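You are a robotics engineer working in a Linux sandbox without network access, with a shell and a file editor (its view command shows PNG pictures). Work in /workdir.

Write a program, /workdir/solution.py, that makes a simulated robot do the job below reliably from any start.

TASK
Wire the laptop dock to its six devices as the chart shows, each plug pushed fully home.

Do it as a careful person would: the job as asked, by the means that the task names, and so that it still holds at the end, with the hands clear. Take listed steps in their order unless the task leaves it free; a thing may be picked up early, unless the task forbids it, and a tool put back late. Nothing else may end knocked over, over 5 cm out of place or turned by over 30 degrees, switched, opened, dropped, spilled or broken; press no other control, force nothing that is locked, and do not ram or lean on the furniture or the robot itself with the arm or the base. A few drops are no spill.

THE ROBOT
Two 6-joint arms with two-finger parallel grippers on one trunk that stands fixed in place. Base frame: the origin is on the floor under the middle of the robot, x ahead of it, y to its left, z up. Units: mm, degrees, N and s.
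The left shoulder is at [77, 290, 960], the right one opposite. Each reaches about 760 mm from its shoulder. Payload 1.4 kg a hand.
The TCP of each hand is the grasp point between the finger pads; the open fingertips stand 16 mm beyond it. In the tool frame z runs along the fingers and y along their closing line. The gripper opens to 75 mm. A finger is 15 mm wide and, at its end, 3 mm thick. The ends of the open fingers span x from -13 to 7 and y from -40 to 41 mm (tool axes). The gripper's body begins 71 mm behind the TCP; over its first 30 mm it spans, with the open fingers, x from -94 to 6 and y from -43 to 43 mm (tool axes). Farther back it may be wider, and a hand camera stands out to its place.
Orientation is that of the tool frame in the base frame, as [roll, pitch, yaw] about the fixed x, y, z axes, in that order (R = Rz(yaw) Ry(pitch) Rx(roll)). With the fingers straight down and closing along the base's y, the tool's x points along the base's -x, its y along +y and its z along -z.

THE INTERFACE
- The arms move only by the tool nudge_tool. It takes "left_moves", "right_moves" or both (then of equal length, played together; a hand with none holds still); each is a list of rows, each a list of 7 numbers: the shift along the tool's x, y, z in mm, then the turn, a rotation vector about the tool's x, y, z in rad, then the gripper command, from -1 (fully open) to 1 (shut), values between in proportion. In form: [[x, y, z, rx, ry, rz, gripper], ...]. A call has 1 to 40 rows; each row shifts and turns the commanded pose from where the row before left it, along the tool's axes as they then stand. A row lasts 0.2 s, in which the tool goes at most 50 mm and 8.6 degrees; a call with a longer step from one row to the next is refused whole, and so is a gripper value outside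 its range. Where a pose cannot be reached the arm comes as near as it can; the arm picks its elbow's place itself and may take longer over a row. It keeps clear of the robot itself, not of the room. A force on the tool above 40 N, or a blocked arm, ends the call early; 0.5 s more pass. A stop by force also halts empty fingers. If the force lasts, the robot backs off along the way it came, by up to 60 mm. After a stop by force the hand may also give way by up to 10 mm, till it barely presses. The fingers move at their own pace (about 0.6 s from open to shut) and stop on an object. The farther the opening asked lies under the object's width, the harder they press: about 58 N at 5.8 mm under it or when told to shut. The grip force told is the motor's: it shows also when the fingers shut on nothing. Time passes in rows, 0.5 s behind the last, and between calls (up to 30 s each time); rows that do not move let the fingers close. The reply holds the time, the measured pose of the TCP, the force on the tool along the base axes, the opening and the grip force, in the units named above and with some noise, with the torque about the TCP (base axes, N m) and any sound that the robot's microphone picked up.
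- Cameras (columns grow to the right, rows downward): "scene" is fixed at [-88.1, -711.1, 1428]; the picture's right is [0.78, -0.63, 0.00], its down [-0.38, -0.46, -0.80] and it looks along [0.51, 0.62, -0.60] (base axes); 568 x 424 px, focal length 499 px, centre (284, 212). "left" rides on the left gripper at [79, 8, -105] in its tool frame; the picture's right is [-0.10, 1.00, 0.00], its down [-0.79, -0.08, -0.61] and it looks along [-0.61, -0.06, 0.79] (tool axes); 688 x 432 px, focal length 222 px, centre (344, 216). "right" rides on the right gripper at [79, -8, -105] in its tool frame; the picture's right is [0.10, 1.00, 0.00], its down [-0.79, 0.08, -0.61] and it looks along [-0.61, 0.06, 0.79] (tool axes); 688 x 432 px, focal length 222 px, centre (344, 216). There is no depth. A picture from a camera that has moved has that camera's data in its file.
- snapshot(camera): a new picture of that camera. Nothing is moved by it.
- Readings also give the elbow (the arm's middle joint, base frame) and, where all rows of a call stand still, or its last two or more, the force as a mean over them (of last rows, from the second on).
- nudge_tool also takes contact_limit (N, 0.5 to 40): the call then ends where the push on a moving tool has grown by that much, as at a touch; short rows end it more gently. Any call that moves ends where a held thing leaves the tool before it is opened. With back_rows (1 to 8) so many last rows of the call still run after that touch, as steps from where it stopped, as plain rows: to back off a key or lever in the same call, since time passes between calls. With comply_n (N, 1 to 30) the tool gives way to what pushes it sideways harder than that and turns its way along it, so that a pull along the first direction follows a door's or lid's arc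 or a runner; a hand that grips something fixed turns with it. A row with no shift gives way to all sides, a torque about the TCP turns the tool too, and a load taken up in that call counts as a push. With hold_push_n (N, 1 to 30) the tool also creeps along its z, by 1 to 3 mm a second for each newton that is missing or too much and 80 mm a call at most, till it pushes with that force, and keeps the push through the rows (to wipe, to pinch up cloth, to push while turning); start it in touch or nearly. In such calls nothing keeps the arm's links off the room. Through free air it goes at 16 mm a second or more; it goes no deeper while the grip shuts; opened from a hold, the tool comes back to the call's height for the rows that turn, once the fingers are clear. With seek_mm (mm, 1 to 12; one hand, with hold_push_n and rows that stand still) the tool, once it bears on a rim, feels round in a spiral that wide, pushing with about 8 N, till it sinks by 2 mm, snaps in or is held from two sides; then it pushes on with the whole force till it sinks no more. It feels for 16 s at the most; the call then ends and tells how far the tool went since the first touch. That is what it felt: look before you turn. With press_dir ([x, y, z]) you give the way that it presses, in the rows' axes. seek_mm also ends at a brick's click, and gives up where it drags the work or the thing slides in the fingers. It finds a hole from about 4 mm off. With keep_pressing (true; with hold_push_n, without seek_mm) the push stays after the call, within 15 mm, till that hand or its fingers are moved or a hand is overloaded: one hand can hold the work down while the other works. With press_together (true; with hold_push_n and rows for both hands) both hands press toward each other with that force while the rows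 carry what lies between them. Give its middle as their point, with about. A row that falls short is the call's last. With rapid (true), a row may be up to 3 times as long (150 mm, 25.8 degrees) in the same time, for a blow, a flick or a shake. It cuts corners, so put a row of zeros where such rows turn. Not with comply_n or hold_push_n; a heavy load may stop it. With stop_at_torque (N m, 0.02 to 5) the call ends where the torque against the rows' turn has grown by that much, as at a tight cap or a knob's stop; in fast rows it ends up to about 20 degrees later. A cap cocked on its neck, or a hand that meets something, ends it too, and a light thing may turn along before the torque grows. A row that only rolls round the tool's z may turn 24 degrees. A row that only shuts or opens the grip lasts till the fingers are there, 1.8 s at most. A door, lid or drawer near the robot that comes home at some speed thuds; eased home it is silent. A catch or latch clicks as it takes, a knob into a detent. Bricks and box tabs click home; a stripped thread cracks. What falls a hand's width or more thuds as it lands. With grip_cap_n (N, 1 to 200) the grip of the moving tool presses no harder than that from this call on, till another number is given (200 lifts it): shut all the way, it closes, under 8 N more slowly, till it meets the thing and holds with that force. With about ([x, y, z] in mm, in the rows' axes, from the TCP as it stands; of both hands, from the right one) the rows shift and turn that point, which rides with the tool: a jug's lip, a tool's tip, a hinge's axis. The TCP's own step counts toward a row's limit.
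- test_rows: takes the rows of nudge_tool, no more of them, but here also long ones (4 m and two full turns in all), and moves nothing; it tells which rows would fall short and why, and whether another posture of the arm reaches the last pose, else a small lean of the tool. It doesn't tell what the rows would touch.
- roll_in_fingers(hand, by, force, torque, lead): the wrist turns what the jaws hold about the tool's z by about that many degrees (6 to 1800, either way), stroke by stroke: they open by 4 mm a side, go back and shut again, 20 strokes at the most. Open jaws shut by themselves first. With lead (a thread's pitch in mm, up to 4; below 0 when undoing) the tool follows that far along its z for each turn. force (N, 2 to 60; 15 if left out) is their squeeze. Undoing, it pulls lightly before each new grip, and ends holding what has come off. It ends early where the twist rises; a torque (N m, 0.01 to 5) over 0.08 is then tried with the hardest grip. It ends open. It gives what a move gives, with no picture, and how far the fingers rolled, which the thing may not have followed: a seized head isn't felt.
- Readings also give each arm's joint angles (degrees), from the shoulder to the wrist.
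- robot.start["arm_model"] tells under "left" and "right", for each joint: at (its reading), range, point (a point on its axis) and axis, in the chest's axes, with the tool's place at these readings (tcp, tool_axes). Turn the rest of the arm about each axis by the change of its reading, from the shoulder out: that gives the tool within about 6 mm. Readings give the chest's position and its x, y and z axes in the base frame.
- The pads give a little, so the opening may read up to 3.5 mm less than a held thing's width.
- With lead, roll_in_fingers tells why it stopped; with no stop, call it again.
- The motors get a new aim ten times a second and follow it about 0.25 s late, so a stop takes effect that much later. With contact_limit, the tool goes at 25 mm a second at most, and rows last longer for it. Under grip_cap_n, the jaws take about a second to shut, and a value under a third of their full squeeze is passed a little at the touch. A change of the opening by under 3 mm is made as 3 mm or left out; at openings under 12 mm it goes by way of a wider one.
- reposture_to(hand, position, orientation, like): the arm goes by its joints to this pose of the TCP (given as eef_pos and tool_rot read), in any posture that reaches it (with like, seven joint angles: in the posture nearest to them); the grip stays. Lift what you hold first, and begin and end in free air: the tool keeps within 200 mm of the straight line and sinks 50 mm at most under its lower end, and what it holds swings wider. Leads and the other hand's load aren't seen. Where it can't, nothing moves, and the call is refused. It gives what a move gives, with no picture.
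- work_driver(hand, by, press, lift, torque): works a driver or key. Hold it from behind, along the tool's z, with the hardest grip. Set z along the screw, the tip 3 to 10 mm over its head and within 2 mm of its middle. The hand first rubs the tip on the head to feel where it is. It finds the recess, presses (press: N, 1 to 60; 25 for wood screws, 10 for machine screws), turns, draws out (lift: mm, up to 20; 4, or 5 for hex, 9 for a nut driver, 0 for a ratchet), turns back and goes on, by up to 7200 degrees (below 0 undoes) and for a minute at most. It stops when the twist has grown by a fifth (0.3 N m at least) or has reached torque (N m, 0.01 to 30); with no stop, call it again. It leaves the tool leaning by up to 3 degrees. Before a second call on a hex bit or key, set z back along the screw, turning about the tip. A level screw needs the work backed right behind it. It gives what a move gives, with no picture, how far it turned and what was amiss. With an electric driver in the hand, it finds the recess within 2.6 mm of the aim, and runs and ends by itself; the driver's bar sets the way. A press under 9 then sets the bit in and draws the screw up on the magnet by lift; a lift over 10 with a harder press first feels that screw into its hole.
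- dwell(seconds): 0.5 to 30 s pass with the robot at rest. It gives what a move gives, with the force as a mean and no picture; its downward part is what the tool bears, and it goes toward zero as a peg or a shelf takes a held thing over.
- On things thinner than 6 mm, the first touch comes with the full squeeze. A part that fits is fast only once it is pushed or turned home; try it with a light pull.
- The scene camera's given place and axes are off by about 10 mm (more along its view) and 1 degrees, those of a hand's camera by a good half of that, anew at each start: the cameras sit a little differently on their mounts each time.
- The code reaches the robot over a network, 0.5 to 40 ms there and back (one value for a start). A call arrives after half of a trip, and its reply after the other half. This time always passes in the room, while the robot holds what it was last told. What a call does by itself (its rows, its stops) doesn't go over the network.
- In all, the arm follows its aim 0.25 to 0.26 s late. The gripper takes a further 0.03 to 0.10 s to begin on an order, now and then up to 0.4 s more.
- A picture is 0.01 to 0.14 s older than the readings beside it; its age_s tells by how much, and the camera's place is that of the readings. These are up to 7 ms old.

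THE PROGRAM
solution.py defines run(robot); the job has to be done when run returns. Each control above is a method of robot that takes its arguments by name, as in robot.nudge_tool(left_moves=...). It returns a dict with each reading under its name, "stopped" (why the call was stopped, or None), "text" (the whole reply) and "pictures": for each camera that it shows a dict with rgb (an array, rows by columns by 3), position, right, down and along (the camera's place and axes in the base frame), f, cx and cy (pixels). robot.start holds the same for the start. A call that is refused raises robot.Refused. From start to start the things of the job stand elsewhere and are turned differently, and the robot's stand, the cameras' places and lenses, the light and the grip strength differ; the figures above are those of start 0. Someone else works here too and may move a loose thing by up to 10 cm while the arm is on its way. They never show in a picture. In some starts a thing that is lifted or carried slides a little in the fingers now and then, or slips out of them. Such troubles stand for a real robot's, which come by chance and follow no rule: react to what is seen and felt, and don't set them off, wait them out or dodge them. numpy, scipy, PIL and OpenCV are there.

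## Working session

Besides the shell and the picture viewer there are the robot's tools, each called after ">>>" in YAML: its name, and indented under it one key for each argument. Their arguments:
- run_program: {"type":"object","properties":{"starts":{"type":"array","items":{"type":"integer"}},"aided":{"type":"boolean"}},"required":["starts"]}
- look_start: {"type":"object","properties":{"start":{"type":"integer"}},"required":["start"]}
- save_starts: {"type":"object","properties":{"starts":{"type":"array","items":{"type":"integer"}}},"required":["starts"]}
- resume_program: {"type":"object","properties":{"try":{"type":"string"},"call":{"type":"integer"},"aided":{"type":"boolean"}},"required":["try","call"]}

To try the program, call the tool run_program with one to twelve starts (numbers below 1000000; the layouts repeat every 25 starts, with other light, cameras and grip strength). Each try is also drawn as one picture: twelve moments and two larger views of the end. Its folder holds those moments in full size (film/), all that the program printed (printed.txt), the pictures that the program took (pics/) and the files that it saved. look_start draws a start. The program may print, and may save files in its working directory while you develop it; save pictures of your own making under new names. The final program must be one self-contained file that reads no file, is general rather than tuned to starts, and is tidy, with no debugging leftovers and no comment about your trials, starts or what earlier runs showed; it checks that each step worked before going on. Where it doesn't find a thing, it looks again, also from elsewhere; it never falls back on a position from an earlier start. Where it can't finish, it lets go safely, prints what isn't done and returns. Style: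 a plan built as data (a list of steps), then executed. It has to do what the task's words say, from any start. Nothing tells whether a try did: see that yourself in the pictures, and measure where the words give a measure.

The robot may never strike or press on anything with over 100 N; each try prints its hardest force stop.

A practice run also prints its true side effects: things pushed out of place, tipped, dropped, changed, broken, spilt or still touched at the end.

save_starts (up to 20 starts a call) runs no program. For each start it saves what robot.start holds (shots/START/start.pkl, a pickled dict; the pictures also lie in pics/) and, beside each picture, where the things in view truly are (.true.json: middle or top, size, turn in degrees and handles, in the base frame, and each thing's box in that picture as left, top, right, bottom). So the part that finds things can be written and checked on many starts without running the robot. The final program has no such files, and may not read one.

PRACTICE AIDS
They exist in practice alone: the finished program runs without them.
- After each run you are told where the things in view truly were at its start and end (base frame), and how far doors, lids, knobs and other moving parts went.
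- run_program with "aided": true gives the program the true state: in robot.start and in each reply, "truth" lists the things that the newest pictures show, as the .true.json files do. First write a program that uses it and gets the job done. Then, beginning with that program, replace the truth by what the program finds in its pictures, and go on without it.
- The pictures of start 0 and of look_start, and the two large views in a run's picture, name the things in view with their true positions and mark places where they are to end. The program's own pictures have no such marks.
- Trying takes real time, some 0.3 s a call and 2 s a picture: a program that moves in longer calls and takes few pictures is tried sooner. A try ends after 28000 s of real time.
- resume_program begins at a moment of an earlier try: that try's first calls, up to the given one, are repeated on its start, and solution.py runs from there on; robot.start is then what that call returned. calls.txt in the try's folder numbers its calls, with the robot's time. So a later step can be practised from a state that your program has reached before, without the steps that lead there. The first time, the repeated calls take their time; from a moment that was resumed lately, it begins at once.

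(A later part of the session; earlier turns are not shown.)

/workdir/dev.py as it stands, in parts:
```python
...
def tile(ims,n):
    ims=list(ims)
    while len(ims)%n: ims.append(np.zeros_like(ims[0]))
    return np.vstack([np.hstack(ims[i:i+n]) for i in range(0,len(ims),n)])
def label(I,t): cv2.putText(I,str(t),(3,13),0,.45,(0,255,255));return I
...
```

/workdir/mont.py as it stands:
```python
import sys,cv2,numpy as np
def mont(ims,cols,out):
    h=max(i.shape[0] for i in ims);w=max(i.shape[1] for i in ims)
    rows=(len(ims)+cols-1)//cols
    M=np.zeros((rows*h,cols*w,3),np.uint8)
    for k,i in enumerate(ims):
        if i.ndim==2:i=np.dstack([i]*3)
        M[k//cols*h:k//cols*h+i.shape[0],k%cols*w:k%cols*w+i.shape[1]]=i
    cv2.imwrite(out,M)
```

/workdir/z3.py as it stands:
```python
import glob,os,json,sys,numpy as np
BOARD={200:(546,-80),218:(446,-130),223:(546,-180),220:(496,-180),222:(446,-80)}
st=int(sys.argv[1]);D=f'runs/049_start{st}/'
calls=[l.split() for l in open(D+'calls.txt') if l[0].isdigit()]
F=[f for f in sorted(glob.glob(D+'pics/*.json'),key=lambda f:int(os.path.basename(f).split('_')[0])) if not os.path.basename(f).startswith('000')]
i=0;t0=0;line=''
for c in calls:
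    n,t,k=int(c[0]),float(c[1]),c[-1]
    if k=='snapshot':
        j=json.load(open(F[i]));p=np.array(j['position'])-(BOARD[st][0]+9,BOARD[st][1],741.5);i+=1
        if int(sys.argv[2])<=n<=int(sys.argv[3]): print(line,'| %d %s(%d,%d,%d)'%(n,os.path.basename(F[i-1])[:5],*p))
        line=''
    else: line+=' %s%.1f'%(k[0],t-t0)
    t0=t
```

View /workdir/v/b.png

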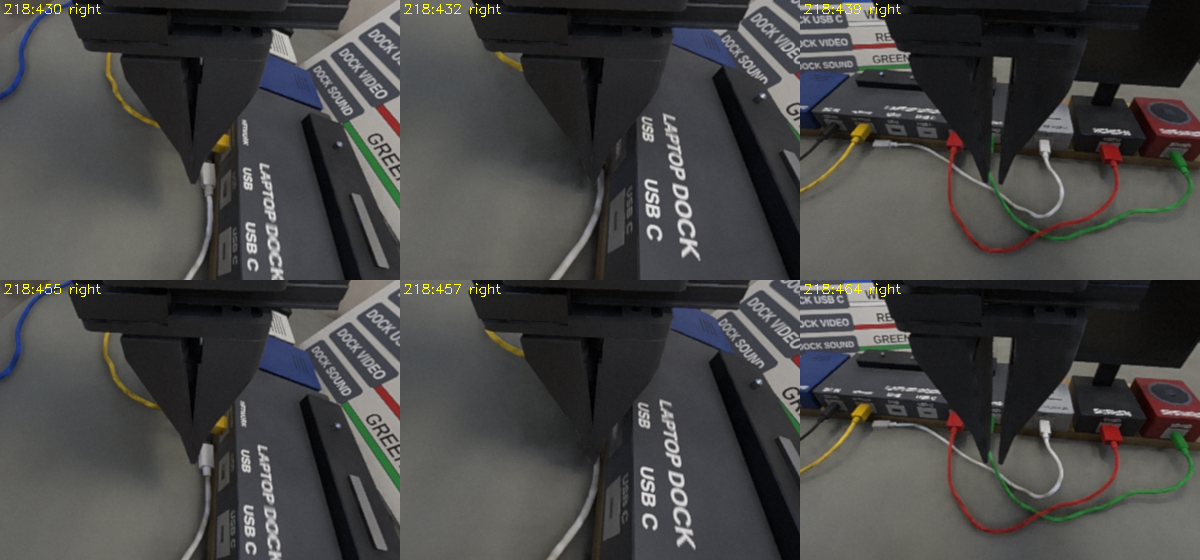

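View /workdir/v/a.png

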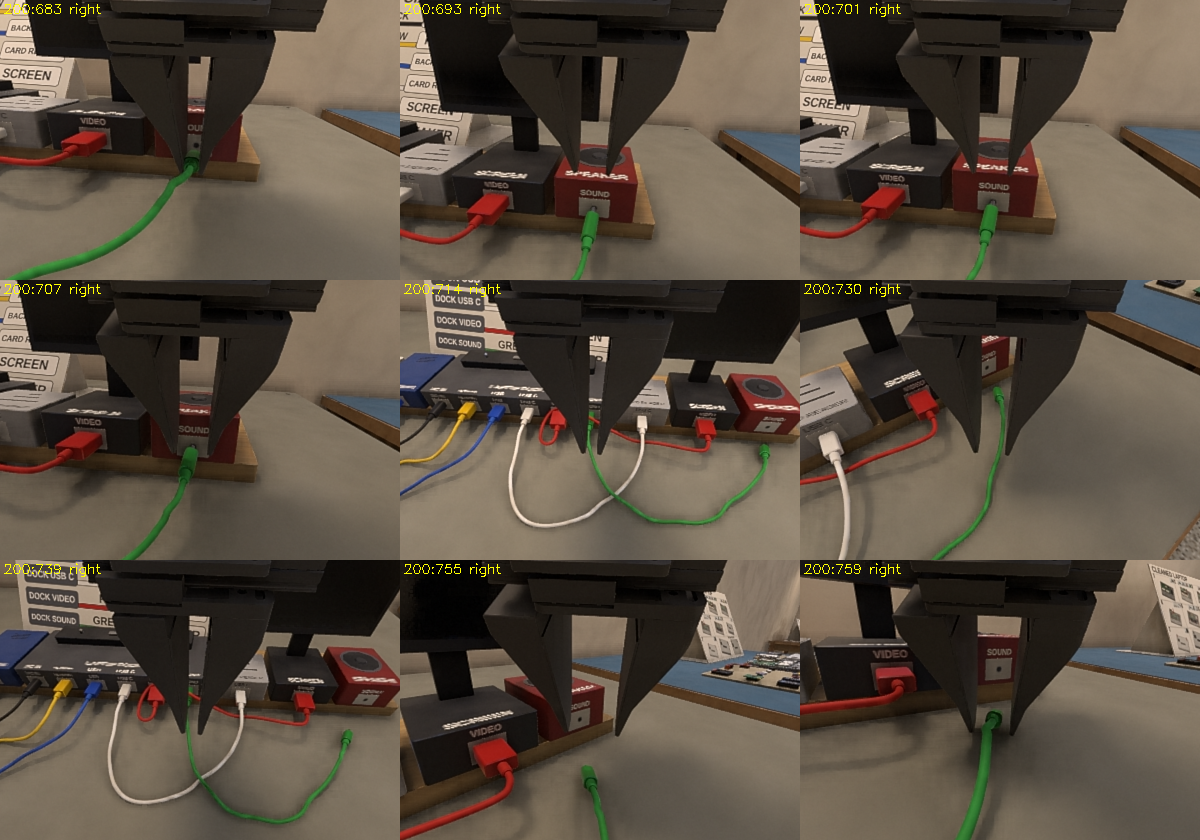

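```bash
cd /workdir; python3 z3.py 200 640 684; echo; python3 z3.py 200 759 900 | grep -v ",24[0-9])\|,23[0-9])\|,25[0-9])"; wc -l runs/049_start200/calls.txt
```

```text
 r1.2 n1.9 r0.7 n3.0 | 641 697_l(-237,135,242)
 r0.7 n2.3 | 644 700_l(-236,393,237)
 r2.0 n2.0 r0.7 n2.5 | 649 705_r(-174,-156,185)
 n2.7 n1.9 n1.0 n4.9 n0.9 n1.3 r0.8 n2.1 | 658 715_r(-226,-140,249)
 r0.7 n2.4 | 661 718_r(-229,-395,248)
 r1.2 n1.9 r0.8 n2.9 | 666 723_l(-237,135,242)
 r0.7 n2.4 | 669 726_l(-234,394,238)
 r2.3 n2.0 r0.7 n2.3 | 674 731_r(-229,-138,116)
 n2.6 | 676 733_r(-229,-135,82)
 n2.0 | 678 735_r(-229,-136,65)
 n1.4 n0.9 n3.2 n2.9 | 683 740_r(-160,-360,91)

 n2.1 | 759 818_r(-155,-253,65)
 n1.0 n0.9 n2.5 n3.0 | 764 823_r(-157,-362,90)
 n3.0 n1.7 n1.9 n2.1 n2.2 n2.4 n1.7 | 772 831_r(-156,-358,87)
 n3.8 n2.4 n1.9 n1.7 n2.4 n1.7 n2.4 n1.9 d1.3 r0.7 n0.7 n0.9 n1.4 | 786 846_r(-150,-359,145)
 n0.7 | 788 848_r(-159,-348,147)
 n0.8 | 790 850_r(-158,-371,152)
 r2.1 n2.0 r0.7 n2.7 | 810 870_r(-154,-235,188)
 r2.3 n1.9 r0.7 n2.8 | 835 896_r(-147,-231,117)
 n2.5 | 837 898_r(-172,-262,83)
 n2.0 | 839 900_r(-166,-259,64)
 n1.2 n0.9 n2.5 n3.0 | 844 905_r(-155,-361,89)
 n2.9 n1.3 n1.6 n1.7 n2.3 n1.7 | 851 912_r(-154,-360,90)
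 n3.4 n1.7 n2.4 n1.7 | 856 917_r(-155,-360,88)
 n3.5 n1.9 n2.1 n1.7 n1.6 n1.3 n2.3 n1.9 | 865 927_r(-153,-359,94)
 n3.2 n1.3 n1.4 n1.5 n2.3 n1.7 n2.3 n2.0 d1.3 r0.7 n0.7 n0.9 n1.3 | 879 941_r(-150,-359,144)
 n0.8 | 881 943_r(-157,-347,145)
 n0.8 | 883 945_r(-158,-371,150)
1392 runs/049_start200/calls.txt
```

```bash
cd /workdir; cat > u9.py <<'E'
from dev import *
import sys,os
run=int(sys.argv[1]);x0,y0,w,h=map(int,sys.argv[3].split(','));k=float(sys.argv[4]);ims=[]
for part in sys.argv[2].split():
    st,ns=part.split(':');D=f'runs/{run:03d}_start{st}/'
    calls=[l.split() for l in open(D+'calls.txt') if l[0].isdigit()];snaps=[int(c[0]) for c in calls if c[-1]=='snapshot']
    F=[f for f in sorted(glob.glob(D+'pics/*.png'),key=lambda f:int(os.path.basename(f).split('_')[0])) if not os.path.basename(f).startswith('000')]
    for n in map(int,ns.split(',')):
        i=next(i for i,s in enumerate(snaps) if s>=n);I=cv2.imread(F[i])[::-1,::-1][y0:y0+h,x0:x0+w]
        I=np.clip(255*(I/255.)**0.7,0,255).astype(np.uint8)
        ims.append(label(cv2.resize(I,None,fx=k,fy=k,interpolation=cv2.INTER_CUBIC),'%s:%d'%(st,snaps[i])))
cv2.imwrite('v/a.png',tile(ims,int(sys.argv[5]) if len(sys.argv)>5 else 4))
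E
python3 u9.py 49 "200:678,683,693,759,764,772,786,839,844,851,856,865" 295,180,100,100 3; python3 z3.py 200 884 1400 | grep -v ",24[0-9])\|,23[0-9])\|,25[0-9])" | cut -c1-130
```

```text
 r2.3 n1.9 r0.7 n2.4 | 903 965_r(-146,-361,137)
 n0.7 | 905 967_r(-155,-349,136)
 n0.8 | 907 969_r(-152,-374,144)
 r1.0 n2.7 | 910 972_r(-150,-238,186)
 r2.4 n1.9 r0.7 n2.6 | 935 998_r(-157,-249,118)
 n2.5 | 937 1000_(-172,-271,83)
 n2.2 | 939 1002_(-166,-268,64)
 n1.0 n0.9 n2.5 n3.0 | 944 1007_(-158,-361,89)
 n3.4 n1.6 n1.8 n1.7 n1.9 n2.4 n1.8 | 952 1015_(-152,-360,90)
 n3.2 n1.5 n1.7 n2.3 n1.7 n2.3 n1.9 d1.3 r0.8 n0.7 n0.9 n1.3 | 965 1029_(-147,-360,144)
 n0.8 | 967 1031_(-155,-349,147)
 n0.7 | 969 1033_(-153,-373,151)
 r2.6 n1.9 r0.8 n2.5 | 989 1053_(-169,-231,186)
 r1.9 n2.0 r0.7 n2.5 | 1014 1079_(-148,-239,117)
 n2.6 | 1016 1081_(-169,-274,83)
 n2.2 | 1018 1083_(-165,-272,65)
 n0.9 n0.9 n2.4 n2.9 | 1023 1088_(-158,-360,90)
 n3.0 n1.5 n1.5 n1.7 n2.0 n2.3 n1.7 n2.3 n1.9 d1.3 r0.8 n0.8 n0.9 n1.3 | 1038 1103_(-150,-358,146)
 n0.7 | 1040 1105_(-157,-345,148)
 n0.7 | 1042 1107_(-157,-371,151)
 r2.1 n1.9 r0.7 n2.3 | 1062 1127_(-146,-360,139)
 n0.8 | 1064 1129_(-154,-346,139)
 n0.7 | 1066 1131_(-152,-372,146)
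 r1.0 n2.7 | 1069 1134_(-165,-231,186)
 r1.8 n2.0 r0.7 n2.5 | 1094 1160_(-145,-236,119)
 n2.6 | 1096 1162_(-170,-268,82)
 n2.1 | 1098 1164_(-167,-267,64)
 n0.9 n0.9 n2.3 n3.0 | 1103 1169_(-158,-362,89)
 n3.1 n1.3 n2.4 n1.7 | 1108 1174_(-154,-360,89)
 n2.7 n1.3 n2.3 n1.7 | 1113 1179_(-156,-359,88)
 n3.0 n1.5 n2.2 n1.9 n2.3 n1.7 n2.3 n2.0 d1.3 r0.7 n0.7 n0.9 n1.4 | 1127 1193_(-153,-359,145)
 n0.7 | 1129 1195_(-161,-346,148)
 n0.8 | 1131 1197_(-162,-370,151)
 r2.0 n1.9 r0.7 n2.6 | 1151 1218_(-157,-233,187)
 r1.8 n2.0 r0.7 n2.5 | 1176 1243_(-155,-243,117)
 n2.6 | 1178 1245_(-171,-269,83)
 n2.0 | 1180 1247_(-169,-266,66)
 n0.9 n0.9 n2.6 n2.9 | 1185 1252_(-159,-361,91)
 n3.1 n1.6 n1.5 n1.5 n1.7 n2.4 n1.7 | 1193 1260_(-155,-359,91)
 n3.0 n1.7 n1.7 n2.6 n1.8 | 1199 1267_(-158,-358,89)
 n3.7 n1.9 n2.3 n1.8 n2.3 n1.9 d1.3 r0.7 n0.7 n0.9 n1.4 | 1211 1279_(-152,-359,146)
 n0.7 | 1213 1281_(-159,-346,148)
 n0.8 | 1215 1283_(-159,-370,151)
 r2.1 n1.9 r0.8 n2.3 | 1235 1303_(-148,-360,137)
 n0.8 | 1237 1305_(-157,-346,138)
 n0.7 | 1239 1307_(-155,-372,144)
 r1.0 n1.5 | 1242 1310_(-154,-368,116)
 r2.4 n1.9 r0.7 n2.3 | 1262 1330_(-147,-362,137)
 n0.7 | 1264 1332_(-157,-349,139)
 n0.8 | 1266 1334_(-156,-375,145)
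 r0.7 n1.6 | 1269 1337_(-155,-356,117)
 r2.4 n1.9 r0.7 n2.3 | 1289 1358_(-147,-362,137)
 n0.8 | 1291 1360_(-157,-349,137)
 n0.8 | 1293 1362_(-155,-376,145)
 r0.9 n2.8 | 1296 1365_(-159,-229,186)
 r1.9 n1.9 r0.8 n2.5 | 1321 1390_(-168,-211,120)
 n2.5 | 1323 1392_(-195,-249,84)
 n2.1 | 1325 1394_(-192,-246,65)
 n1.3 n0.9 n2.3 n3.0 | 1330 1399_(-158,-359,89)
 n3.1 n1.5 n1.6 n1.7 n1.7 n1.9 n2.3 n1.8 | 1339 1408_(-158,-358,87)
 n3.7 n2.0 n2.3 n1.7 | 1344 1414_(-156,-358,90)
 n3.8 n1.3 n1.5 n1.7 n2.0 n2.3 n2.3 n1.7 n2.3 n2.0 d1.3 r0.7 n0.7 n1.0 n1.3 | 1360 1430_(-152,-359,146)
 n0.8 | 1362 1432_(-160,-345,148)
 n0.8 | 1364 1434_(-160,-369,152)
 r2.2 n1.9 r0.8 n2.7 | 1384 1454_(-153,-234,185)
```

View /workdir/v/a.png

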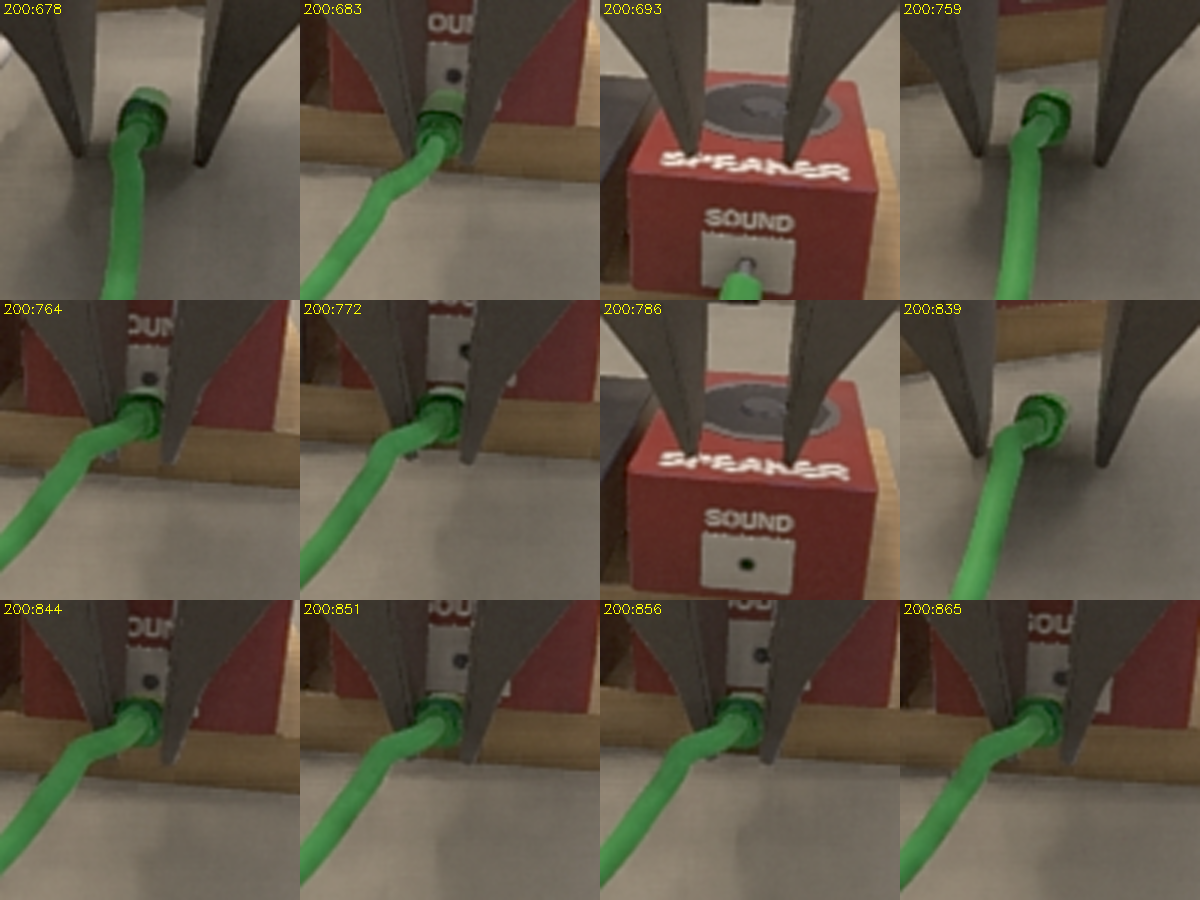

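```bash
cd /workdir; cat z4.py; sed -n 1,175p src/b_view.py; python3 z3.py 223 440 620 | cut -c1-100 | tail -32
```

```text
# the survey pictures of one side through a run: RUN START side(l/r) from to step
import glob,os,json,sys,numpy as np,cv2
from dev import tile,label
D=f'runs/{sys.argv[1]}_start{sys.argv[2]}/'
calls=[l.split() for l in open(D+'calls.txt') if l[0].isdigit()];snaps=[int(c[0]) for c in calls if c[-1]=='snapshot']
F=[f for f in sorted(glob.glob(D+'pics/*.json'),key=lambda f:int(os.path.basename(f).split('_')[0])) if not os.path.basename(f).startswith('000')]
side,lo,hi,step,which=sys.argv[3],int(sys.argv[4]),int(sys.argv[5]),int(sys.argv[6]),int(sys.argv[7])
P=[(n,f,np.array(json.load(open(f))['position'])) for n,f in zip(snaps,F)]
S=[(n,f,p) for n,f,p in P if side in os.path.basename(f).split('_')[1][0] and p[2]>960]
y=np.array([p[1] for _,_,p in S]);ref=S[which][2]
S=[s for s in S if np.linalg.norm(s[2]-ref)<15 and lo<=s[0]<=hi][::step]
print(len(S),[s[0] for s in S])
ims=[label(cv2.resize(cv2.imread(f[:-4]+'png')[::-1,::-1][130:400,60:640],None,fx=.66,fy=.66,interpolation=cv2.INTER_AREA),n) for n,f,_ in S]
cv2.imwrite('v/a.png',tile(ims,4))
# ---------------------------------------------------------------------------------------------- pictures

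Fit = namedtuple("Fit", "twist cov share count")


def search(score, cov, tries=200, rounds=8, seed=0):
    """The twist with the best score under a prior of this covariance (cross-entropy method)."""
    rng = np.random.default_rng(seed)
    mean, root, info = np.zeros(6), np.linalg.cholesky(cov), inv(cov)
    for _ in range(rounds):
        twists = mean + rng.standard_normal((tries, 6)) @ root.T
        twists[0] = mean
        scores = score(twists)
        best = twists[np.argsort(0.002 * ((twists @ info) * twists).sum(1) - scores)[:tries // 8]]
        root = np.linalg.cholesky(0.9 * (best - mean).T @ (best - mean) / len(best) + 0.15 * root @ root.T)
        mean = best.mean(0)
    return mean, scores.max()


def hues(colours):
    root = np.sqrt(colours)
    return np.stack([root.mean(-1), 1.5 * (root[..., 0] - root[..., 1]), 1.5 * (root[..., 2] - root[..., 1])], -1)


class View:
    """A picture of a hand's camera. mount is the camera in the tool's frame, camera the same in the board's."""

    def __init__(self, picture, mount, opening):
        self.image = cv2.GaussianBlur(np.asarray(picture["rgb"], np.float32), (0, 0), 0.6)
        self.image *= 120 / np.percentile(self.image[::4, ::4, 1], 70)
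        self.f, self.centre = picture["f"], np.array([picture["cx"], picture["cy"]]) - 0.5
        self.mount, self.opening, self.camera, self.located = mount, opening, None, False
        self.hidden = np.ones(self.image.shape[:2], np.uint8)
        self.hidden[3:-3, 3:-3] = 0
        self.hide(inv(mount), grid((7, -94), (-45, 45), (-67, -110)))
        finger = np.array([(6, -0.7, 17.5), (-9, -0.7, 17), (6, 4, 17.5), (-9, 4, 17), (-72, 0, -55), (-72, 20, -55),
                           (7, -0.7, -55), (7, 27, -55), (6, 30, -66)]) + (0, opening / 2, 0)
        for side in (1, -1):
            self.hide(inv(mount), finger * (1, side, 1))

    def pixels(self, points):
        return points[..., :2] / np.maximum(points[..., 2:], 1) * self.f + self.centre

    def hide(self, T, corners):
        hull = cv2.convexHull(np.rint(self.pixels(carry(T, corners))).astype(np.int32))
        cv2.fillConvexPoly(self.hidden, hull, 1)

    def free(self, pixels):
        x, y = np.moveaxis(np.clip(pixels + 0.5, 0, np.array(self.hidden.shape[::-1]) - 1).astype(int), -1, 0)
        return self.hidden[y, x] == 0

    def sample(self, pixels, image=None):
        flat = pixels.reshape(-1, pixels.shape[-2], 2).astype(np.float32)
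        values = cv2.remap(self.image if image is None else image, flat[..., 0], flat[..., 1], cv2.INTER_LINEAR,
                           borderMode=cv2.BORDER_REPLICATE)
        return values.reshape(*pixels.shape[:-1], -1)

    def project(self, T, edges):
        """The edges' pixels, their directions there and the normals that point away from their tone."""
        at = self.pixels(carry(T, edges.points))
        along = self.pixels(carry(T, edges.points + 0.2 * edges.tangents)) - at
        along /= norm(along, axis=1)[:, None] + 1e-9
        return at, along, along[:, ::-1] * (-1, 1)

    def measure(self, T, edges, reach):
        """For each edge point: its normal, where along it the picture has that edge, and how clearly."""
        at, along, normal = self.project(T, edges)
        steps = np.arange(-reach - 1, reach + 1.01, 0.5)
        across = at[:, None] + normal[:, None] * steps[:, None]
        profile = sum(self.sample(across + k * along[:, None]) for k in (-1, 0, 1)) / 3
        slope, steps = ((profile[:, :-2] - profile[:, 2:]) * edges.tones[:, None]).sum(2), steps[1:-1]
        inner = slope[:, 1:-1]
        peaks = (inner >= slope[:, 2:]) & (inner > slope[:, :-2]) & (inner > 0)
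        scores = peaks * np.sqrt(abs(inner)) * np.exp(-(steps[1:-1] / reach) ** 2)
        rows, best = np.arange(len(at)), scores.argmax(1) + 1
        a, b, c = (slope[rows, best + k] for k in (-1, 0, 1))
        found = scores.max(1) > 0
        offset = found * (steps[best] + 0.25 * (a - c) / np.minimum(a - 2 * b + c, -1e-6))
        return normal, (normal * at).sum(1) + offset, found * np.clip((b - 2) / 8, 0, 1)

    def fit(self, T, edges, cov, start=np.zeros(6), reaches=(3, 2, 1.5)):
        """The twist that lays edges, given in the frame T (in the camera's), on those of the picture."""
        v, info = np.array(start, float), inv(cov)
        for reach in reaches:
            normal, target, clear = self.measure(T @ twist(v), edges, reach)
            for _ in range(4):
                trials = v + 0.01 * np.eye(7, 6, -1)
                misses = (self.pixels(carry_many(T, trials, edges.points)) * normal).sum(2) - target
                miss, slopes = misses[0], (misses[1:] - misses[0]) / 0.01
                weighted = slopes * (2 * clear * edges.weights / (1 + (miss / (0.3 * reach)) ** 2) ** 2)
                cov = inv(weighted @ slopes.T + info)
                v -= cov @ (weighted @ miss + info @ v)
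        hits = edges.weights * (clear > 0.2) * (abs(miss) < 0.8)
        return Fit(v, cov, hits.sum() / edges.weights.sum(), hits.sum())

    def search_outline(self, T, edges, cov, **effort):
        """A coarse twist for an outline of one tone."""
        normal = self.project(T, edges)[2]
        image = cv2.GaussianBlur(self.image @ np.float32(edges.tones[0]), (0, 0), 1.0)

        def score(twists):
            at = self.pixels(carry_many(T, twists, edges.points))
            return np.tanh((self.sample(at - 2 * normal, image) - self.sample(at + 2 * normal, image)) / 25).mean((1, 2))
        return search(score, cov, **effort)

    def search_board(self, to_camera, cov, blur, **effort):
        """A coarse twist of the board about the camera, from the colours of its faces."""
        points = carry(to_camera, PATCH_POINTS)
        seen = ((points[:, 2] > 30) & (abs(self.pixels(points) - self.centre) < 1.15 * self.centre).all(1)
                & ~behind_solids(PATCH_POINTS, inv(to_camera)[:3, 3]))
        if seen.sum() < 150:
            return np.zeros(6), 0.0
        keep = np.flatnonzero(seen)[::1 + seen.sum() // 600]
        points, wanted = points[keep], hues(PATCH_COLOURS[keep])
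        image = hues(cv2.GaussianBlur(self.image, (0, 0), blur)).astype(np.float32)

        def score(twists):
            at = self.pixels(carry_many(pose(), twists, points))
            free = self.free(at)[..., None]
            count = free.sum(1, keepdims=True) + 1e-6
            a, b = ((c - (c * free).sum(1, keepdims=True) / count) * free for c in (self.sample(at, image), wanted))
            likeness = (a * b).sum((1, 2)) / np.sqrt((a * a).sum((1, 2)) * (b * b).sum((1, 2)) + 1e-6)
            return likeness * np.minimum(1, count.ravel() / (0.4 * len(points)))
        return search(score, cov, **effort)

    def fit_board(self, to_camera, cov, start=np.zeros(6), reaches=(3, 2, 1.5)):
        """The exact twist of the board about the camera."""
        now = twist(start) @ to_camera
        eye, points = inv(now)[:3, 3], carry(now, BOARD_EDGES.points)
        facing = ((eye - BOARD_EDGES.points) * BOARD_FACES).sum(1) / norm(points, axis=1)
        seen = ((points[:, 2] > 30) & (facing > 0.12) & self.free(self.pixels(points))
                & ~behind_solids(BOARD_EDGES.points, eye))
        if seen.sum() < 60:
            return Fit(start, cov, 0.0, 0.0)
        size = np.clip(self.f / norm(points, axis=1) * np.sqrt(abs(facing)), 0, 1)
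        edges = BOARD_EDGES._replace(weights=BOARD_EDGES.weights * size).only(seen).carried(to_camera)
        return self.fit(pose(), edges, cov, start, reaches)

    def plug_outline(self, T, colour, rear=False):
        """The visible outline of a plug's body, or of its rear alone, at the pose T (in the camera's frame)."""
        lead = LEADS[colour]
        length, tint = lead.body[0], np.array(lead.tint)
        tone = contrast(tint, 0.85 * tint.mean() * (np.ptp(tint) > 0.3))
        corners = prism(-length, -length * rear, section(*lead.body[1:], lead.radius))
        ring = corners[cv2.convexHull(self.pixels(carry(T, corners)).astype(np.float32), returnPoints=False)[::-1, 0]]
        edges = Edges.join([Edges.line(a, b, tone, 1.2, min(1.0, norm(b - a) / 1.2))
                            for a, b in zip(ring, np.roll(ring, -1, 0))])
        at = self.pixels(carry(T, edges.points))
        boot = cv2.convexHull(self.pixels(carry(T, prism(-length - 25, -length, section(7, 7, 3.5)))).astype(np.float32))
        off_boot = np.array([cv2.pointPolygonTest(boot, (float(x), float(y)), True) < -1.5 for x, y in at])
        return edges.only(off_boot & (self.free(at) | rear))

    def fit_plug(self, T, colour, cov, rear=False):
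        """The twist of a plug that is expected at the pose T, within this covariance."""
        fit = Fit(np.zeros(6), cov, 0.0, 0.0)
        for count in range(3):
            edges = self.plug_outline(T @ twist(fit.twist), colour, rear)
            if len(edges.points) < 4:
                return fit._replace(share=0.0)
            if count:
                fit = self.fit(T, edges, cov, fit.twist)
            else:
                fit = fit._replace(twist=self.search_outline(T, edges, cov, tries=400, rounds=12)[0])
        return fit


class TableMap:
    """The table before the board as seen from above, a pixel a millimetre: where each lead's colour shows."""

    XS, YS = -np.arange(TABLE_DEPTH), np.arange(-TABLE_HALF_WIDTH, TABLE_HALF_WIDTH)

    def __init__(self, views, seated):
        points, shape = grid(self.XS, self.YS, [6]), (len(self.XS), len(self.YS))
        total, weights = np.zeros((*shape, 3)), np.full(shape, 1e-9)
        for view in views:
 r0.8 n2.3 | 505 556_r(-234,-400,246)
 r2.3 n2.2 r0.7 n3.7 | 510 561_l(-160,245,141)
 n2.6 | 512 563_l(-159,242,109)
 n2.4 | 514 565_l(-159,242,88)
 n0.9 n1.0 n3.9 n2.9 | 519 570_l(-166,268,107)
 n2.8 n2.3 n2.3 n0.8 n0.9 n1.3 | 526 577_l(-154,270,160)
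 r0.8 n1.9 | 529 581_l(-265,125,243)
 r0.7 n2.4 | 532 584_l(-241,392,233)
 r0.7 n1.9 r0.8 n1.9 | 537 589_r(-233,-143,243)
 r0.7 n2.4 | 540 592_r(-233,-400,246)
 n3.1 r0.7 n2.3 | 544 596_r(-231,-142,241)
 r0.8 n2.3 | 547 599_r(-233,-401,246)
 r0.8 n2.1 r0.7 n2.7 | 552 604_l(-265,126,244)
 r0.7 n2.3 | 555 607_l(-239,391,233)
 n3.1 r0.8 n2.3 | 559 611_l(-266,126,246)
 r0.8 n2.3 | 562 615_l(-240,392,233)
 r0.7 n2.0 r0.7 n1.9 | 567 620_r(-233,-142,243)
 r0.8 n2.3 | 570 623_r(-233,-401,245)
 n3.0 r0.7 n2.4 | 574 627_r(-231,-142,240)
 r0.7 n2.3 | 577 630_r(-234,-400,246)
 r0.7 n2.1 r0.7 n2.8 | 582 635_l(-266,126,245)
 r0.7 n2.4 | 585 638_l(-240,392,233)
 n3.2 r0.7 n2.4 | 589 642_l(-265,124,246)
 r0.7 n2.3 | 592 645_l(-240,392,233)
 r0.8 n1.9 r0.7 n2.0 | 597 651_r(-234,-142,243)
 r0.7 n2.3 | 600 654_r(-233,-399,247)
 r2.8 n2.3 | 603 657_r(-231,-141,241)
 r0.7 n2.4 | 606 660_r(-234,-400,244)
 r0.7 n2.1 r0.8 n2.7 | 611 665_l(-266,126,242)
 r0.8 n2.3 | 614 668_l(-240,392,233)
 r2.2 n3.7 | 617 671_l(-99,374,120)
 n2.6 | 619 673_l(-85,372,88)
```

```bash
cd /workdir; python3 z3.py 223 0 60 | cut -c1-100 | tail -12; python3 u9.py 49 "223:40,46,529,537,900,908 218:40,46" 60,130,580,270 1 2; sed -n 175,310p src/b_view.py
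```

```text
 n2.9 | 14 017_r(-185,0,163)
 n3.3 | 16 019_r(-172,-171,161)
 r0.7 n2.3 r0.8 n1.9 | 21 025_r(-230,-144,243)
 r0.8 n2.3 | 24 029_r(-231,-401,246)
 r0.7 n2.2 r0.7 n2.9 | 29 035_l(-249,129,242)
 r0.8 n2.4 | 32 038_l(-246,391,234)
 r3.8 n2.0 r0.7 n3.7 | 37 045_r(-55,59,117)
 n2.6 | 39 047_r(-51,55,82)
 n2.6 n0.9 n1.1 n2.1 | 44 053_r(-49,59,82)
 n2.6 | 46 056_r(-50,62,66)
 n1.4 n0.9 n4.4 n2.9 | 51 062_r(-161,10,91)
 n3.0 n2.3 n1.7 n2.3 n0.8 n1.2 n1.3 | 59 072_r(-149,9,141)
        for view in views:
            seen = carry(inv(view.camera), points).reshape(*shape, 3)
            pixels = view.pixels(seen)
            free = (view.free(pixels) & (seen[..., 2] > 20)).astype(np.uint8)
            if free.sum() < 2000:
                continue
            weight = np.minimum(cv2.distanceTransform(free, cv2.DIST_L2, 3) / 15, 1) * (250 / norm(seen, axis=2)) ** 12
            total = total + self.tints(np.log(view.sample(pixels) + 8), free) * weight[..., None]
            weights = weights + weight
        tints, self.unseen = total / weights[..., None], np.float32(weights < 1e-6)
        self.shows = {colour: self.likeness(tints, np.array(lead.tint)) for colour, lead in LEADS.items()}
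        self.shows["black"][:4] = self.shows["yellow"][:4] = 0
        for step in seated:
            self.shows["black"][:42, abs(self.YS - socket_y(*step)) < 25] *= 0.4  # the shadow of its plug
        coloured = cv2.dilate(np.max([self.shows[c] for c in LEADS if c != "black"], axis=0), np.ones((5, 5)))
        self.shows["black"] *= 1 - coloured * np.clip(2 + 2 * tints.mean(-1), 0, 1)
        self.leads = {colour: cv2.morphologyEx(shows, cv2.MORPH_TOPHAT, np.ones((15, 15))) if colour == "black" else shows
                      for colour, shows in self.shows.items()}  # without the broad shadows

    def tints(self, image, free):
        """A logarithmic picture less the bare table with its soft shadows and the board's shadow."""
        along = abs(self.YS) < PLANK[1, 1]
        clear = along & free[:26].all(0)
        if clear.sum() > 100:
            image[:25, along] -= np.median(image[:25, clear] - image[25, clear], axis=1, keepdims=True)
        small, free = (cv2.resize(a, None, fx=0.5, fy=0.5, interpolation=cv2.INTER_AREA) for a in (image, np.float32(free)))
        table = np.median(small[free > 0], axis=0)
        for (wide, deep), leeway in (((30, 14), 0.5), ((14, 6), 0.3), ((9, 3), 0.2), ((6, 2), 0.15)):
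            odd = cv2.dilate(norm(small - table, axis=2), np.ones((3, 3)))
            bare = (free / (1 + (odd / leeway) ** 4))[..., None]
            sums = cv2.GaussianBlur(np.dstack([small * bare, bare]), (0, 0), wide, sigmaY=deep)
            table = (sums[..., :3] + 0.02 * table) / (sums[..., 3:] + 0.02)
        return image - cv2.resize(table, image.shape[1::-1])

    @staticmethod
    def likeness(tints, tint):
        light = tints.mean(-1)
        chroma, wanted = tints - light[..., None], tint - tint.mean()
        strength = norm(chroma, axis=-1) + 1e-6
        if norm(wanted) > 0.2:
            amount = chroma @ wanted / (wanted @ wanted)
            match = np.minimum((amount * norm(wanted) / strength - 0.65) / 0.2, (tints.max(-1) + 0.55) / 0.3)
        elif tint.mean() > 0:
            amount, match = light / tint.mean(), 2.5 - strength / 0.16
        else:
            amount, match = tints.max(-1) / tint.max(), 3.5 - strength / 0.16
        return (np.clip((amount - 0.2) / 0.45, 0, 1) * np.clip(match, 0, 1)).astype(np.float32)

    def at(self, image, points, beyond=0.0):
        rows, columns = (np.float32(a).reshape(-1, points.shape[-1]) for a in (-points.real, points.imag - self.YS[0]))
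        return cv2.remap(image, columns, rows, cv2.INTER_LINEAR, borderValue=beyond).reshape(points.shape)

    def others(self, colour):
        return np.max([shows for c, shows in self.leads.items() if c != colour], axis=0)

    def may_show(self, colour, chance):
        """Where a lead shows, or by this chance lies under another or out of sight."""
        return np.max([self.leads[colour], chance * self.unseen, chance * self.others(colour)], axis=0)

    def covered(self, colour, course):
        """Which joints of a lead's course lie under another lead."""
        nearby = course[:, None] + np.gradient(course)[:, None] * np.linspace(-1.2, 1.2, 13)
        return (self.at(self.others(colour) - self.leads[colour], nearby) > 0.25).any(1)

    def best_plug(self, colour, middles, headings, odds=0.0):
        """The likeliest pose of a plug near one of these places and headings, and its score."""
        lead, shows = LEADS[colour], self.shows[colour]
        length, width, height = lead.body
        across = np.linspace(-1, 1, 5)
        zones = [(mesh(np.linspace(1 - length, -1, 9), across * (width / 2 - 1)), 1.0),
                 (mesh(np.linspace(-length, 0, 9), (-width / 2 - 3.5, width / 2 + 3.5)), -0.6),
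                 (mesh(-length - np.linspace(4, 12, 4), (-7.5, 7.5)), -0.25),
                 (mesh(np.linspace(2.5, 5, 2), across * (width / 2 - 1)), -0.3)]
        # The cable crosses each line behind the plug somewhere, and no line before it.
        lines = np.r_[-length - np.array([3, 9, 16, 24]), lead.nose + np.array([4, 10, 17, 25])]
        probes = np.concatenate([mesh(lines, np.linspace(-7.5, 7.5, 7))] + [zone for zone, _ in zones]) + length / 2
        weights = np.concatenate([np.full(len(zone), weight / len(zone)) for zone, weight in zones])
        # Nor does it go on round a bend, under another lead or out of sight.
        arcs = length / 2 + np.array([[5], [11], [18], [26]]) * turn(np.linspace(-80, 80, 41))
        may_show, found = self.may_show(colour, 0.6), []
        for middle, heading, bonus in np.broadcast(middles, headings, odds):
            for shifts, swings in ((np.arange(-8, 9, 2), np.arange(-36, 37, 12)), (np.arange(-2, 2.1, 0.7), np.arange(-10, 11, 2))):
                x, y, swing = grid(shifts, shifts, swings).T
                values = self.at(shows, (middle + x + 1j * y)[:, None] + turn(heading + swing)[:, None] * probes)
                scores = values[:, 56:] @ weights + values[:, :56].reshape(-1, 8, 7).max(2) @ np.repeat([0.1, -0.14], 4)
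                best = scores.argmax()
                middle, heading = middle + x[best] + 1j * y[best], heading + swing[best]
            ahead = middle + turn(heading) * arcs
            score = scores[best] - 0.5 * self.at(may_show, np.minimum(ahead.real, -1) + 1j * ahead.imag, 0.5).max(1).min()
            front = middle + turn(heading) * length / 2
            found.append((score + bonus, score, placed((front.real, front.imag, height / 2), heading)))
        return max(found, key=lambda entry: entry[0])[1:]

    def clearest_plug(self, colour, apart_from=np.inf):
        mass, peaks = cv2.GaussianBlur(self.shows[colour], (0, 0), LEADS[colour].body[1] / 2.5), []
        for _ in range(12):
            row, column = np.unravel_index(mass.argmax(), mass.shape)
            cv2.circle(mass, (int(column), int(row)), 18, 0, -1)
            peaks.append([-row + 1j * self.YS[column]])
        return self.best_plug(colour, peaks, np.arange(0, 360, 72), -2.0 * (abs(np.array(peaks) - apart_from) < 40))

    def trace(self, colour, plug):
        """The likeliest way of the cable from a plug on, and a little beyond its end (beam search)."""
        field, bends = cv2.GaussianBlur(np.sqrt(self.may_show(colour, 0.12)), (0, 0), 1.5), np.arange(-30, 31, 5)
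        front, ahead = flat_place(plug)
        paths = front + ahead * (np.array([[-1j], [0], [1j]]) - LEADS[colour].body[0])
        headings, scores = np.full(3, heading_of(plug) + 180), np.zeros(3)
        for length in np.arange(0, CABLE + 28, LINK):
            trust = np.interp(length, (20, HANGING), (0.15, 1)) if plug[2, 3] > 20 else 1  # in the air it shows out of place
            headings = headings[:, None] + bends
            links = LINK * turn(headings)
            tips = paths[:, -1:] + links
            scores = (scores[:, None] + trust * (self.at(field, tips, 0.35) + self.at(field, tips - links / 2, 0.35))
                      - 0.001 * bends ** 2 - ((tips.real > 0) & (abs(tips.imag) < PLANK[1, 1]))).ravel()
            tips, headings, order = tips.ravel(), headings.ravel(), np.argsort(-scores)
            cells = np.round(tips / 3) + 1000 * np.round(headings / 15)
            keep = order[np.sort(np.unique(cells[order], return_index=True)[1])[:1500]]
            paths, headings, scores = np.c_[paths[keep // len(bends)], tips[keep]], headings[keep], scores[keep]
        return paths[0]

    def find_lead(self, colour, seated):
        """A lead's course from one plug's front to the other's, and these two plugs, each with its score."""
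        length = LEADS[colour].body[0]
        plugs = [(np.inf, socket_pose(colour, end)) for end in seated] or [self.clearest_plug(colour)]
        path = self.trace(colour, plugs[0][1])
        if len(plugs) < 2:
            tail = np.arange(-8, 0)
            traced = self.best_plug(colour, path[tail], np.angle(path[tail - 1] - path[tail - 4], deg=True), -0.01 * (tail + 3) ** 2)
            clearest = self.clearest_plug(colour, apart_from=flat_place(plugs[0][1])[0])
            if clearest[0] > max(0.7, traced[0] + 0.2):
                plugs, path = [clearest] + plugs, self.trace(colour, clearest[1])
            else:
                plugs.append(traced)
        (front, _), (far, beyond) = (flat_place(plug) for _, plug in plugs)
        boot = far - (length + (30 if plugs[1][0] == np.inf else 6)) * beyond
        return resampled(np.r_[front, path[:15 + abs(path[15:] - boot).argmin()], boot, far], LINKS + 1), plugs
```

View /workdir/v/a.png

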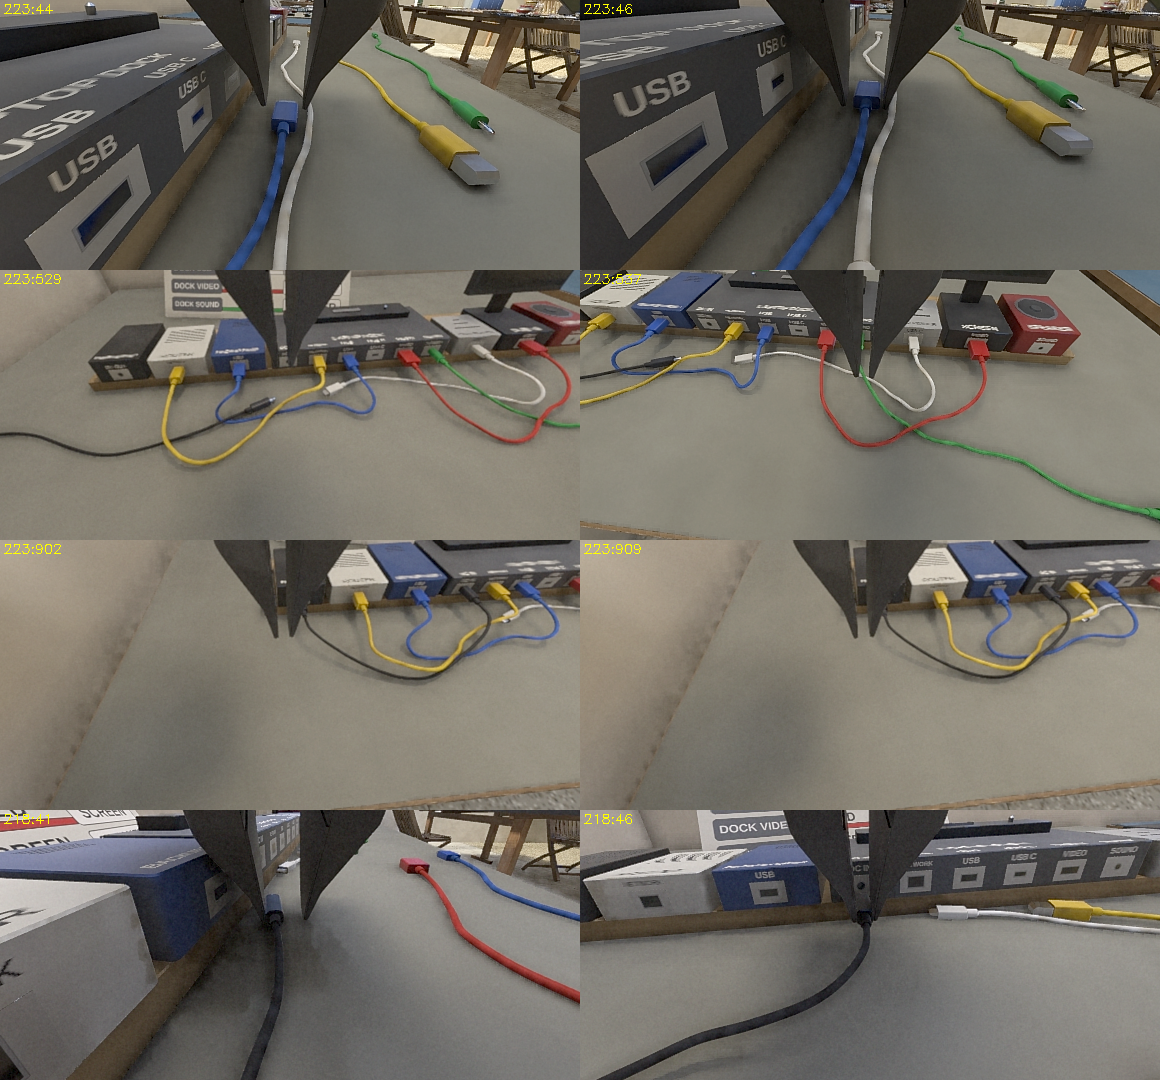

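```bash
cd /workdir; cat z2.py; cat dev.py | head -60; ls shots
```

```text
import glob,os,cv2,numpy as np,sys,json
from multiprocessing import Pool
from solution import *
BOARD={102:(546,-30),104:(546,-80),108:(446,-80),111:(446,20),112:(446,-30),113:(496,20),114:(546,20),115:(446,20),116:(446,-30),117:(546,-30),118:(446,-130),121:(446,-30)}
NP={102:12,104:12,108:12,111:14,112:14,113:14,114:12,115:14,116:16,117:14,118:14,121:12}
def one(st):
    D=glob.glob(f'runs/041_start{st}')[0]
    F=sorted(glob.glob(D+'/pics/*.png'),key=lambda f:int(os.path.basename(f).split('_')[0]))[-NP[st]:]
    B=pose(at=(BOARD[st][0]+9.3,BOARD[st][1],741.5));res={}
    for f in F[::-1]:
        j=json.load(open(f[:-4]+'.json'));rgb=cv2.imread(f)[...,::-1]
        cam=inv(B)@pose(Rotation.from_matrix(np.array([j[k] for k in('right','down','along')]).T).as_matrix(),j['position'])
        side=1 if 'left' in f else -1
        R=np.array([(-.1*side,1,0),(-.79,-.08*side,-.61),(-.61,-.06*side,.79)]).T
        v=View(dict(rgb=rgb,f=j['f'],cx=j['cx'],cy=j['cy']),pose(Rotation.from_matrix(R).as_matrix(),(79,8*side,-105)),24)
        best=None
        for seed in range(8):
            cov=spread(12,12,12,3,3,3)*(1+seed%3)
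            s,_=v.search_board(inv(cam),cov,2,tries=500,rounds=18,seed=seed)
            fit=v.fit_board(inv(cam),cov,s,(6,4,3,2,1.5))
            if best is None or fit.share*fit.count>best.share*best.count: best=fit
            if fit.share>.7:break
        if best.share<.55: continue
        v.camera=cam@inv(twist(best.twist))
        for c,e in ((c,e) for c in LEADS for e in ends_of(c)):
            dy=abs(socket_y(c,e)-v.camera[1,3])
            if dy>110: continue
            S=socket_pose(c,e);p=v.fit_plug(inv(v.camera)@S,c,spread(4,.5,.4,1,1,1))
            u=np.rint(v.pixels(carry(inv(v.camera)@S,(-8,0,0)))).astype(int)
            if not(30<u[0]<650 and 10<u[1]<400): continue
            I=cv2.copyMakeBorder(cv2.imread(f),100,100,100,100,0)[u[1]+100-30:u[1]+100+30,u[0]+100-30:u[0]+100+30][::-1,::-1]
            q=p.share-dy/200
            if (c,e) not in res or q>res[c,e][4]: res[c,e]=(-p.twist[0],p.share,I.copy(),os.path.basename(f),q)
    return st,res
if __name__=='__main__':
    import pickle
    out=dict(Pool(6).map(one,BOARD));pickle.dump(out,open('z2.pkl','wb'))
    K=[(c,e) for c in LEADS for e in ends_of(c)]
    print('    ',' '.join('%8s'%(c[:3]+'/'+e[:4]) for c,e in K))
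    rows=[]
    for st,r in out.items():
        print(st,' ',' '.join('%8s'%('%.1f'%r[k][0] if k in r else '-') for k in K))
        row=[]
        for k in K:
            I=cv2.resize(r[k][2],None,fx=2.2,fy=2.2,interpolation=cv2.INTER_CUBIC) if k in r else np.zeros((132,132,3),np.uint8)
            cv2.putText(I,str(st),(2,12),0,.4,(0,255,255));row.append(I)
        rows.append(np.hstack(row))
    cv2.imwrite('v/ends.png',np.vstack(rows))
import pickle, numpy as np, cv2, glob, json
from mont import mont
from scipy.spatial.transform import Rotation as Rot
np.set_printoptions(precision=2, suppress=True, linewidth=200)
def zoom(i,k): return cv2.resize(np.ascontiguousarray(i),None,fx=k,fy=k,interpolation=cv2.INTER_CUBIC)
def loadlog(n):
    return pickle.load(open(glob.glob(f'/workdir/runs/{n:03d}_*/log.pkl')[0],'rb'))
def plot(series,W=600,H=300,title='',eq=False):
    I=np.full((H,W,3),255,np.uint8);xs=np.concatenate([np.asarray(s[0],float) for s in series]);ys=np.concatenate([np.asarray(s[1],float) for s in series])
    x0,x1,y0,y1=xs.min(),xs.max()+1e-9,ys.min(),ys.max()+1e-9
    f=lambda x,y:(int(40+(x-x0)/(x1-x0)*(W-50)),int(H-20-(y-y0)/(y1-y0)*(H-40)))
    for t in np.linspace(0,1,5):
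        y=y0+t*(y1-y0);cv2.line(I,f(x0,y),f(x1,y),(230,)*3);cv2.putText(I,'%.2f'%y,(0,f(x0,y)[1]),0,.35,(0,0,0));x=x0+t*(x1-x0);cv2.putText(I,'%.2f'%x,(f(x,y0)[0]-15,H-4),0,.35,(0,0,0))
    if y0<0<y1: cv2.line(I,f(x0,0),f(x1,0),(150,)*3)
    cols=[(200,0,0),(0,0,220),(0,150,0),(0,150,200),(150,0,150),(0,0,0)]
    for k,s in enumerate(series):
        P=[f(a,b) for a,b in zip(s[0],s[1])]
        for p in P: cv2.circle(I,p,2,cols[k%6],-1)
        if len(s)<3: cv2.polylines(I,[np.array(P)],False,cols[k%6])
    cv2.putText(I,title,(50,14),0,.5,(0,0,0));return I

def asview(d):
    import core
    if 'rgb' not in d: d['rgb']=cv2.imdecode(d['jpg'],1)
    v=core.View(dict(rgb=d['rgb'],f=d['f'],cx=d['centre'][0]+.5,cy=d['centre'][1]+.5),d['mount'],d['opening']);v.image=d['rgb'].astype(np.float32);v.camera=d['camera'];v.located=d['located'];v.fit_of_board=None
    if 'hidden' in d: v.hidden=np.unpackbits(d['hidden'])[:v.hidden.size].reshape(v.hidden.shape)
    return v
def crop(v,centre3,items=(),R=45,k=4):
    import core
    Ti=np.linalg.inv(v.camera);u=np.rint(v.pixels(core.carry(Ti,centre3))).astype(int)
    I=cv2.copyMakeBorder(np.clip(v.image[...,::-1]*1.3,0,255).astype(np.uint8),400,400,400,400,0)
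    I=zoom(I[400+u[1]-R:400+u[1]+R,400+u[0]-R:400+u[0]+R],k)
    for X,c in items:
        for p in (v.pixels(core.carry(Ti,X))-(u-R)+.5)*k-.5:
            if 0<=p[0]<I.shape[1]-1 and 0<=p[1]<I.shape[0]-1: I[int(p[1]+.5),int(p[0]+.5)]=c
    return I[::-1,::-1].copy()
def tile(ims,n):
    ims=list(ims)
    while len(ims)%n: ims.append(np.zeros_like(ims[0]))
    return np.vstack([np.hstack(ims[i:i+n]) for i in range(0,len(ims),n)])
def label(I,t): cv2.putText(I,str(t),(3,13),0,.45,(0,255,255));return I
def runlog(n,s):
    f=open(f'/workdir/runs/{n:03d}_start{s}/log.pkl','rb');L=[]
    while True:
        try: x=pickle.load(f)
        except Exception: return L
        L+=x if isinstance(x,list) else [x]
def whole(v,items=(),k=1):
    import core
    I=zoom(np.clip(v.image[...,::-1]*1.2,0,255).astype(np.uint8),k)
    for X,c in items:
        X=core.carry(np.linalg.inv(v.camera),X);X=X[X[:,2]>20]
        for u in (v.pixels(X)+.5)*k-.5:
            if 0<=u[0]<I.shape[1]-1 and 0<=u[1]<I.shape[0]-1: I[int(u[1]+.5),int(u[0]+.5)]=c
    return I[::-1,::-1].copy()
COL=dict(black=(0,0,0),yellow=(0,200,230),blue=(255,60,0),white=(255,255,255),red=(0,0,255),green=(0,170,0))
def mapimg(M,plugs=(),k=.8):
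    import core
    I=np.full(M.shows['red'].shape+(3,),140.)
    for c,F in M.shows.items(): I=I*(1-F[...,None])+F[...,None]*COL[c]
0
1
10
11
113
12
13
14
15
16
17
18
19
2
20
21
22
23
24
3
4
5
6
7
8
9
```

>>> save_starts:
  starts: [200,218,223]

```text
shots/200: start.pkl, pics/000_scene.true.json, pics/000_right.true.json, pics/000_left.true.json
shots/218: start.pkl, pics/000_scene.true.json, pics/000_right.true.json, pics/000_left.true.json
shots/223: start.pkl, pics/000_scene.true.json, pics/000_right.true.json, pics/000_left.true.json
```

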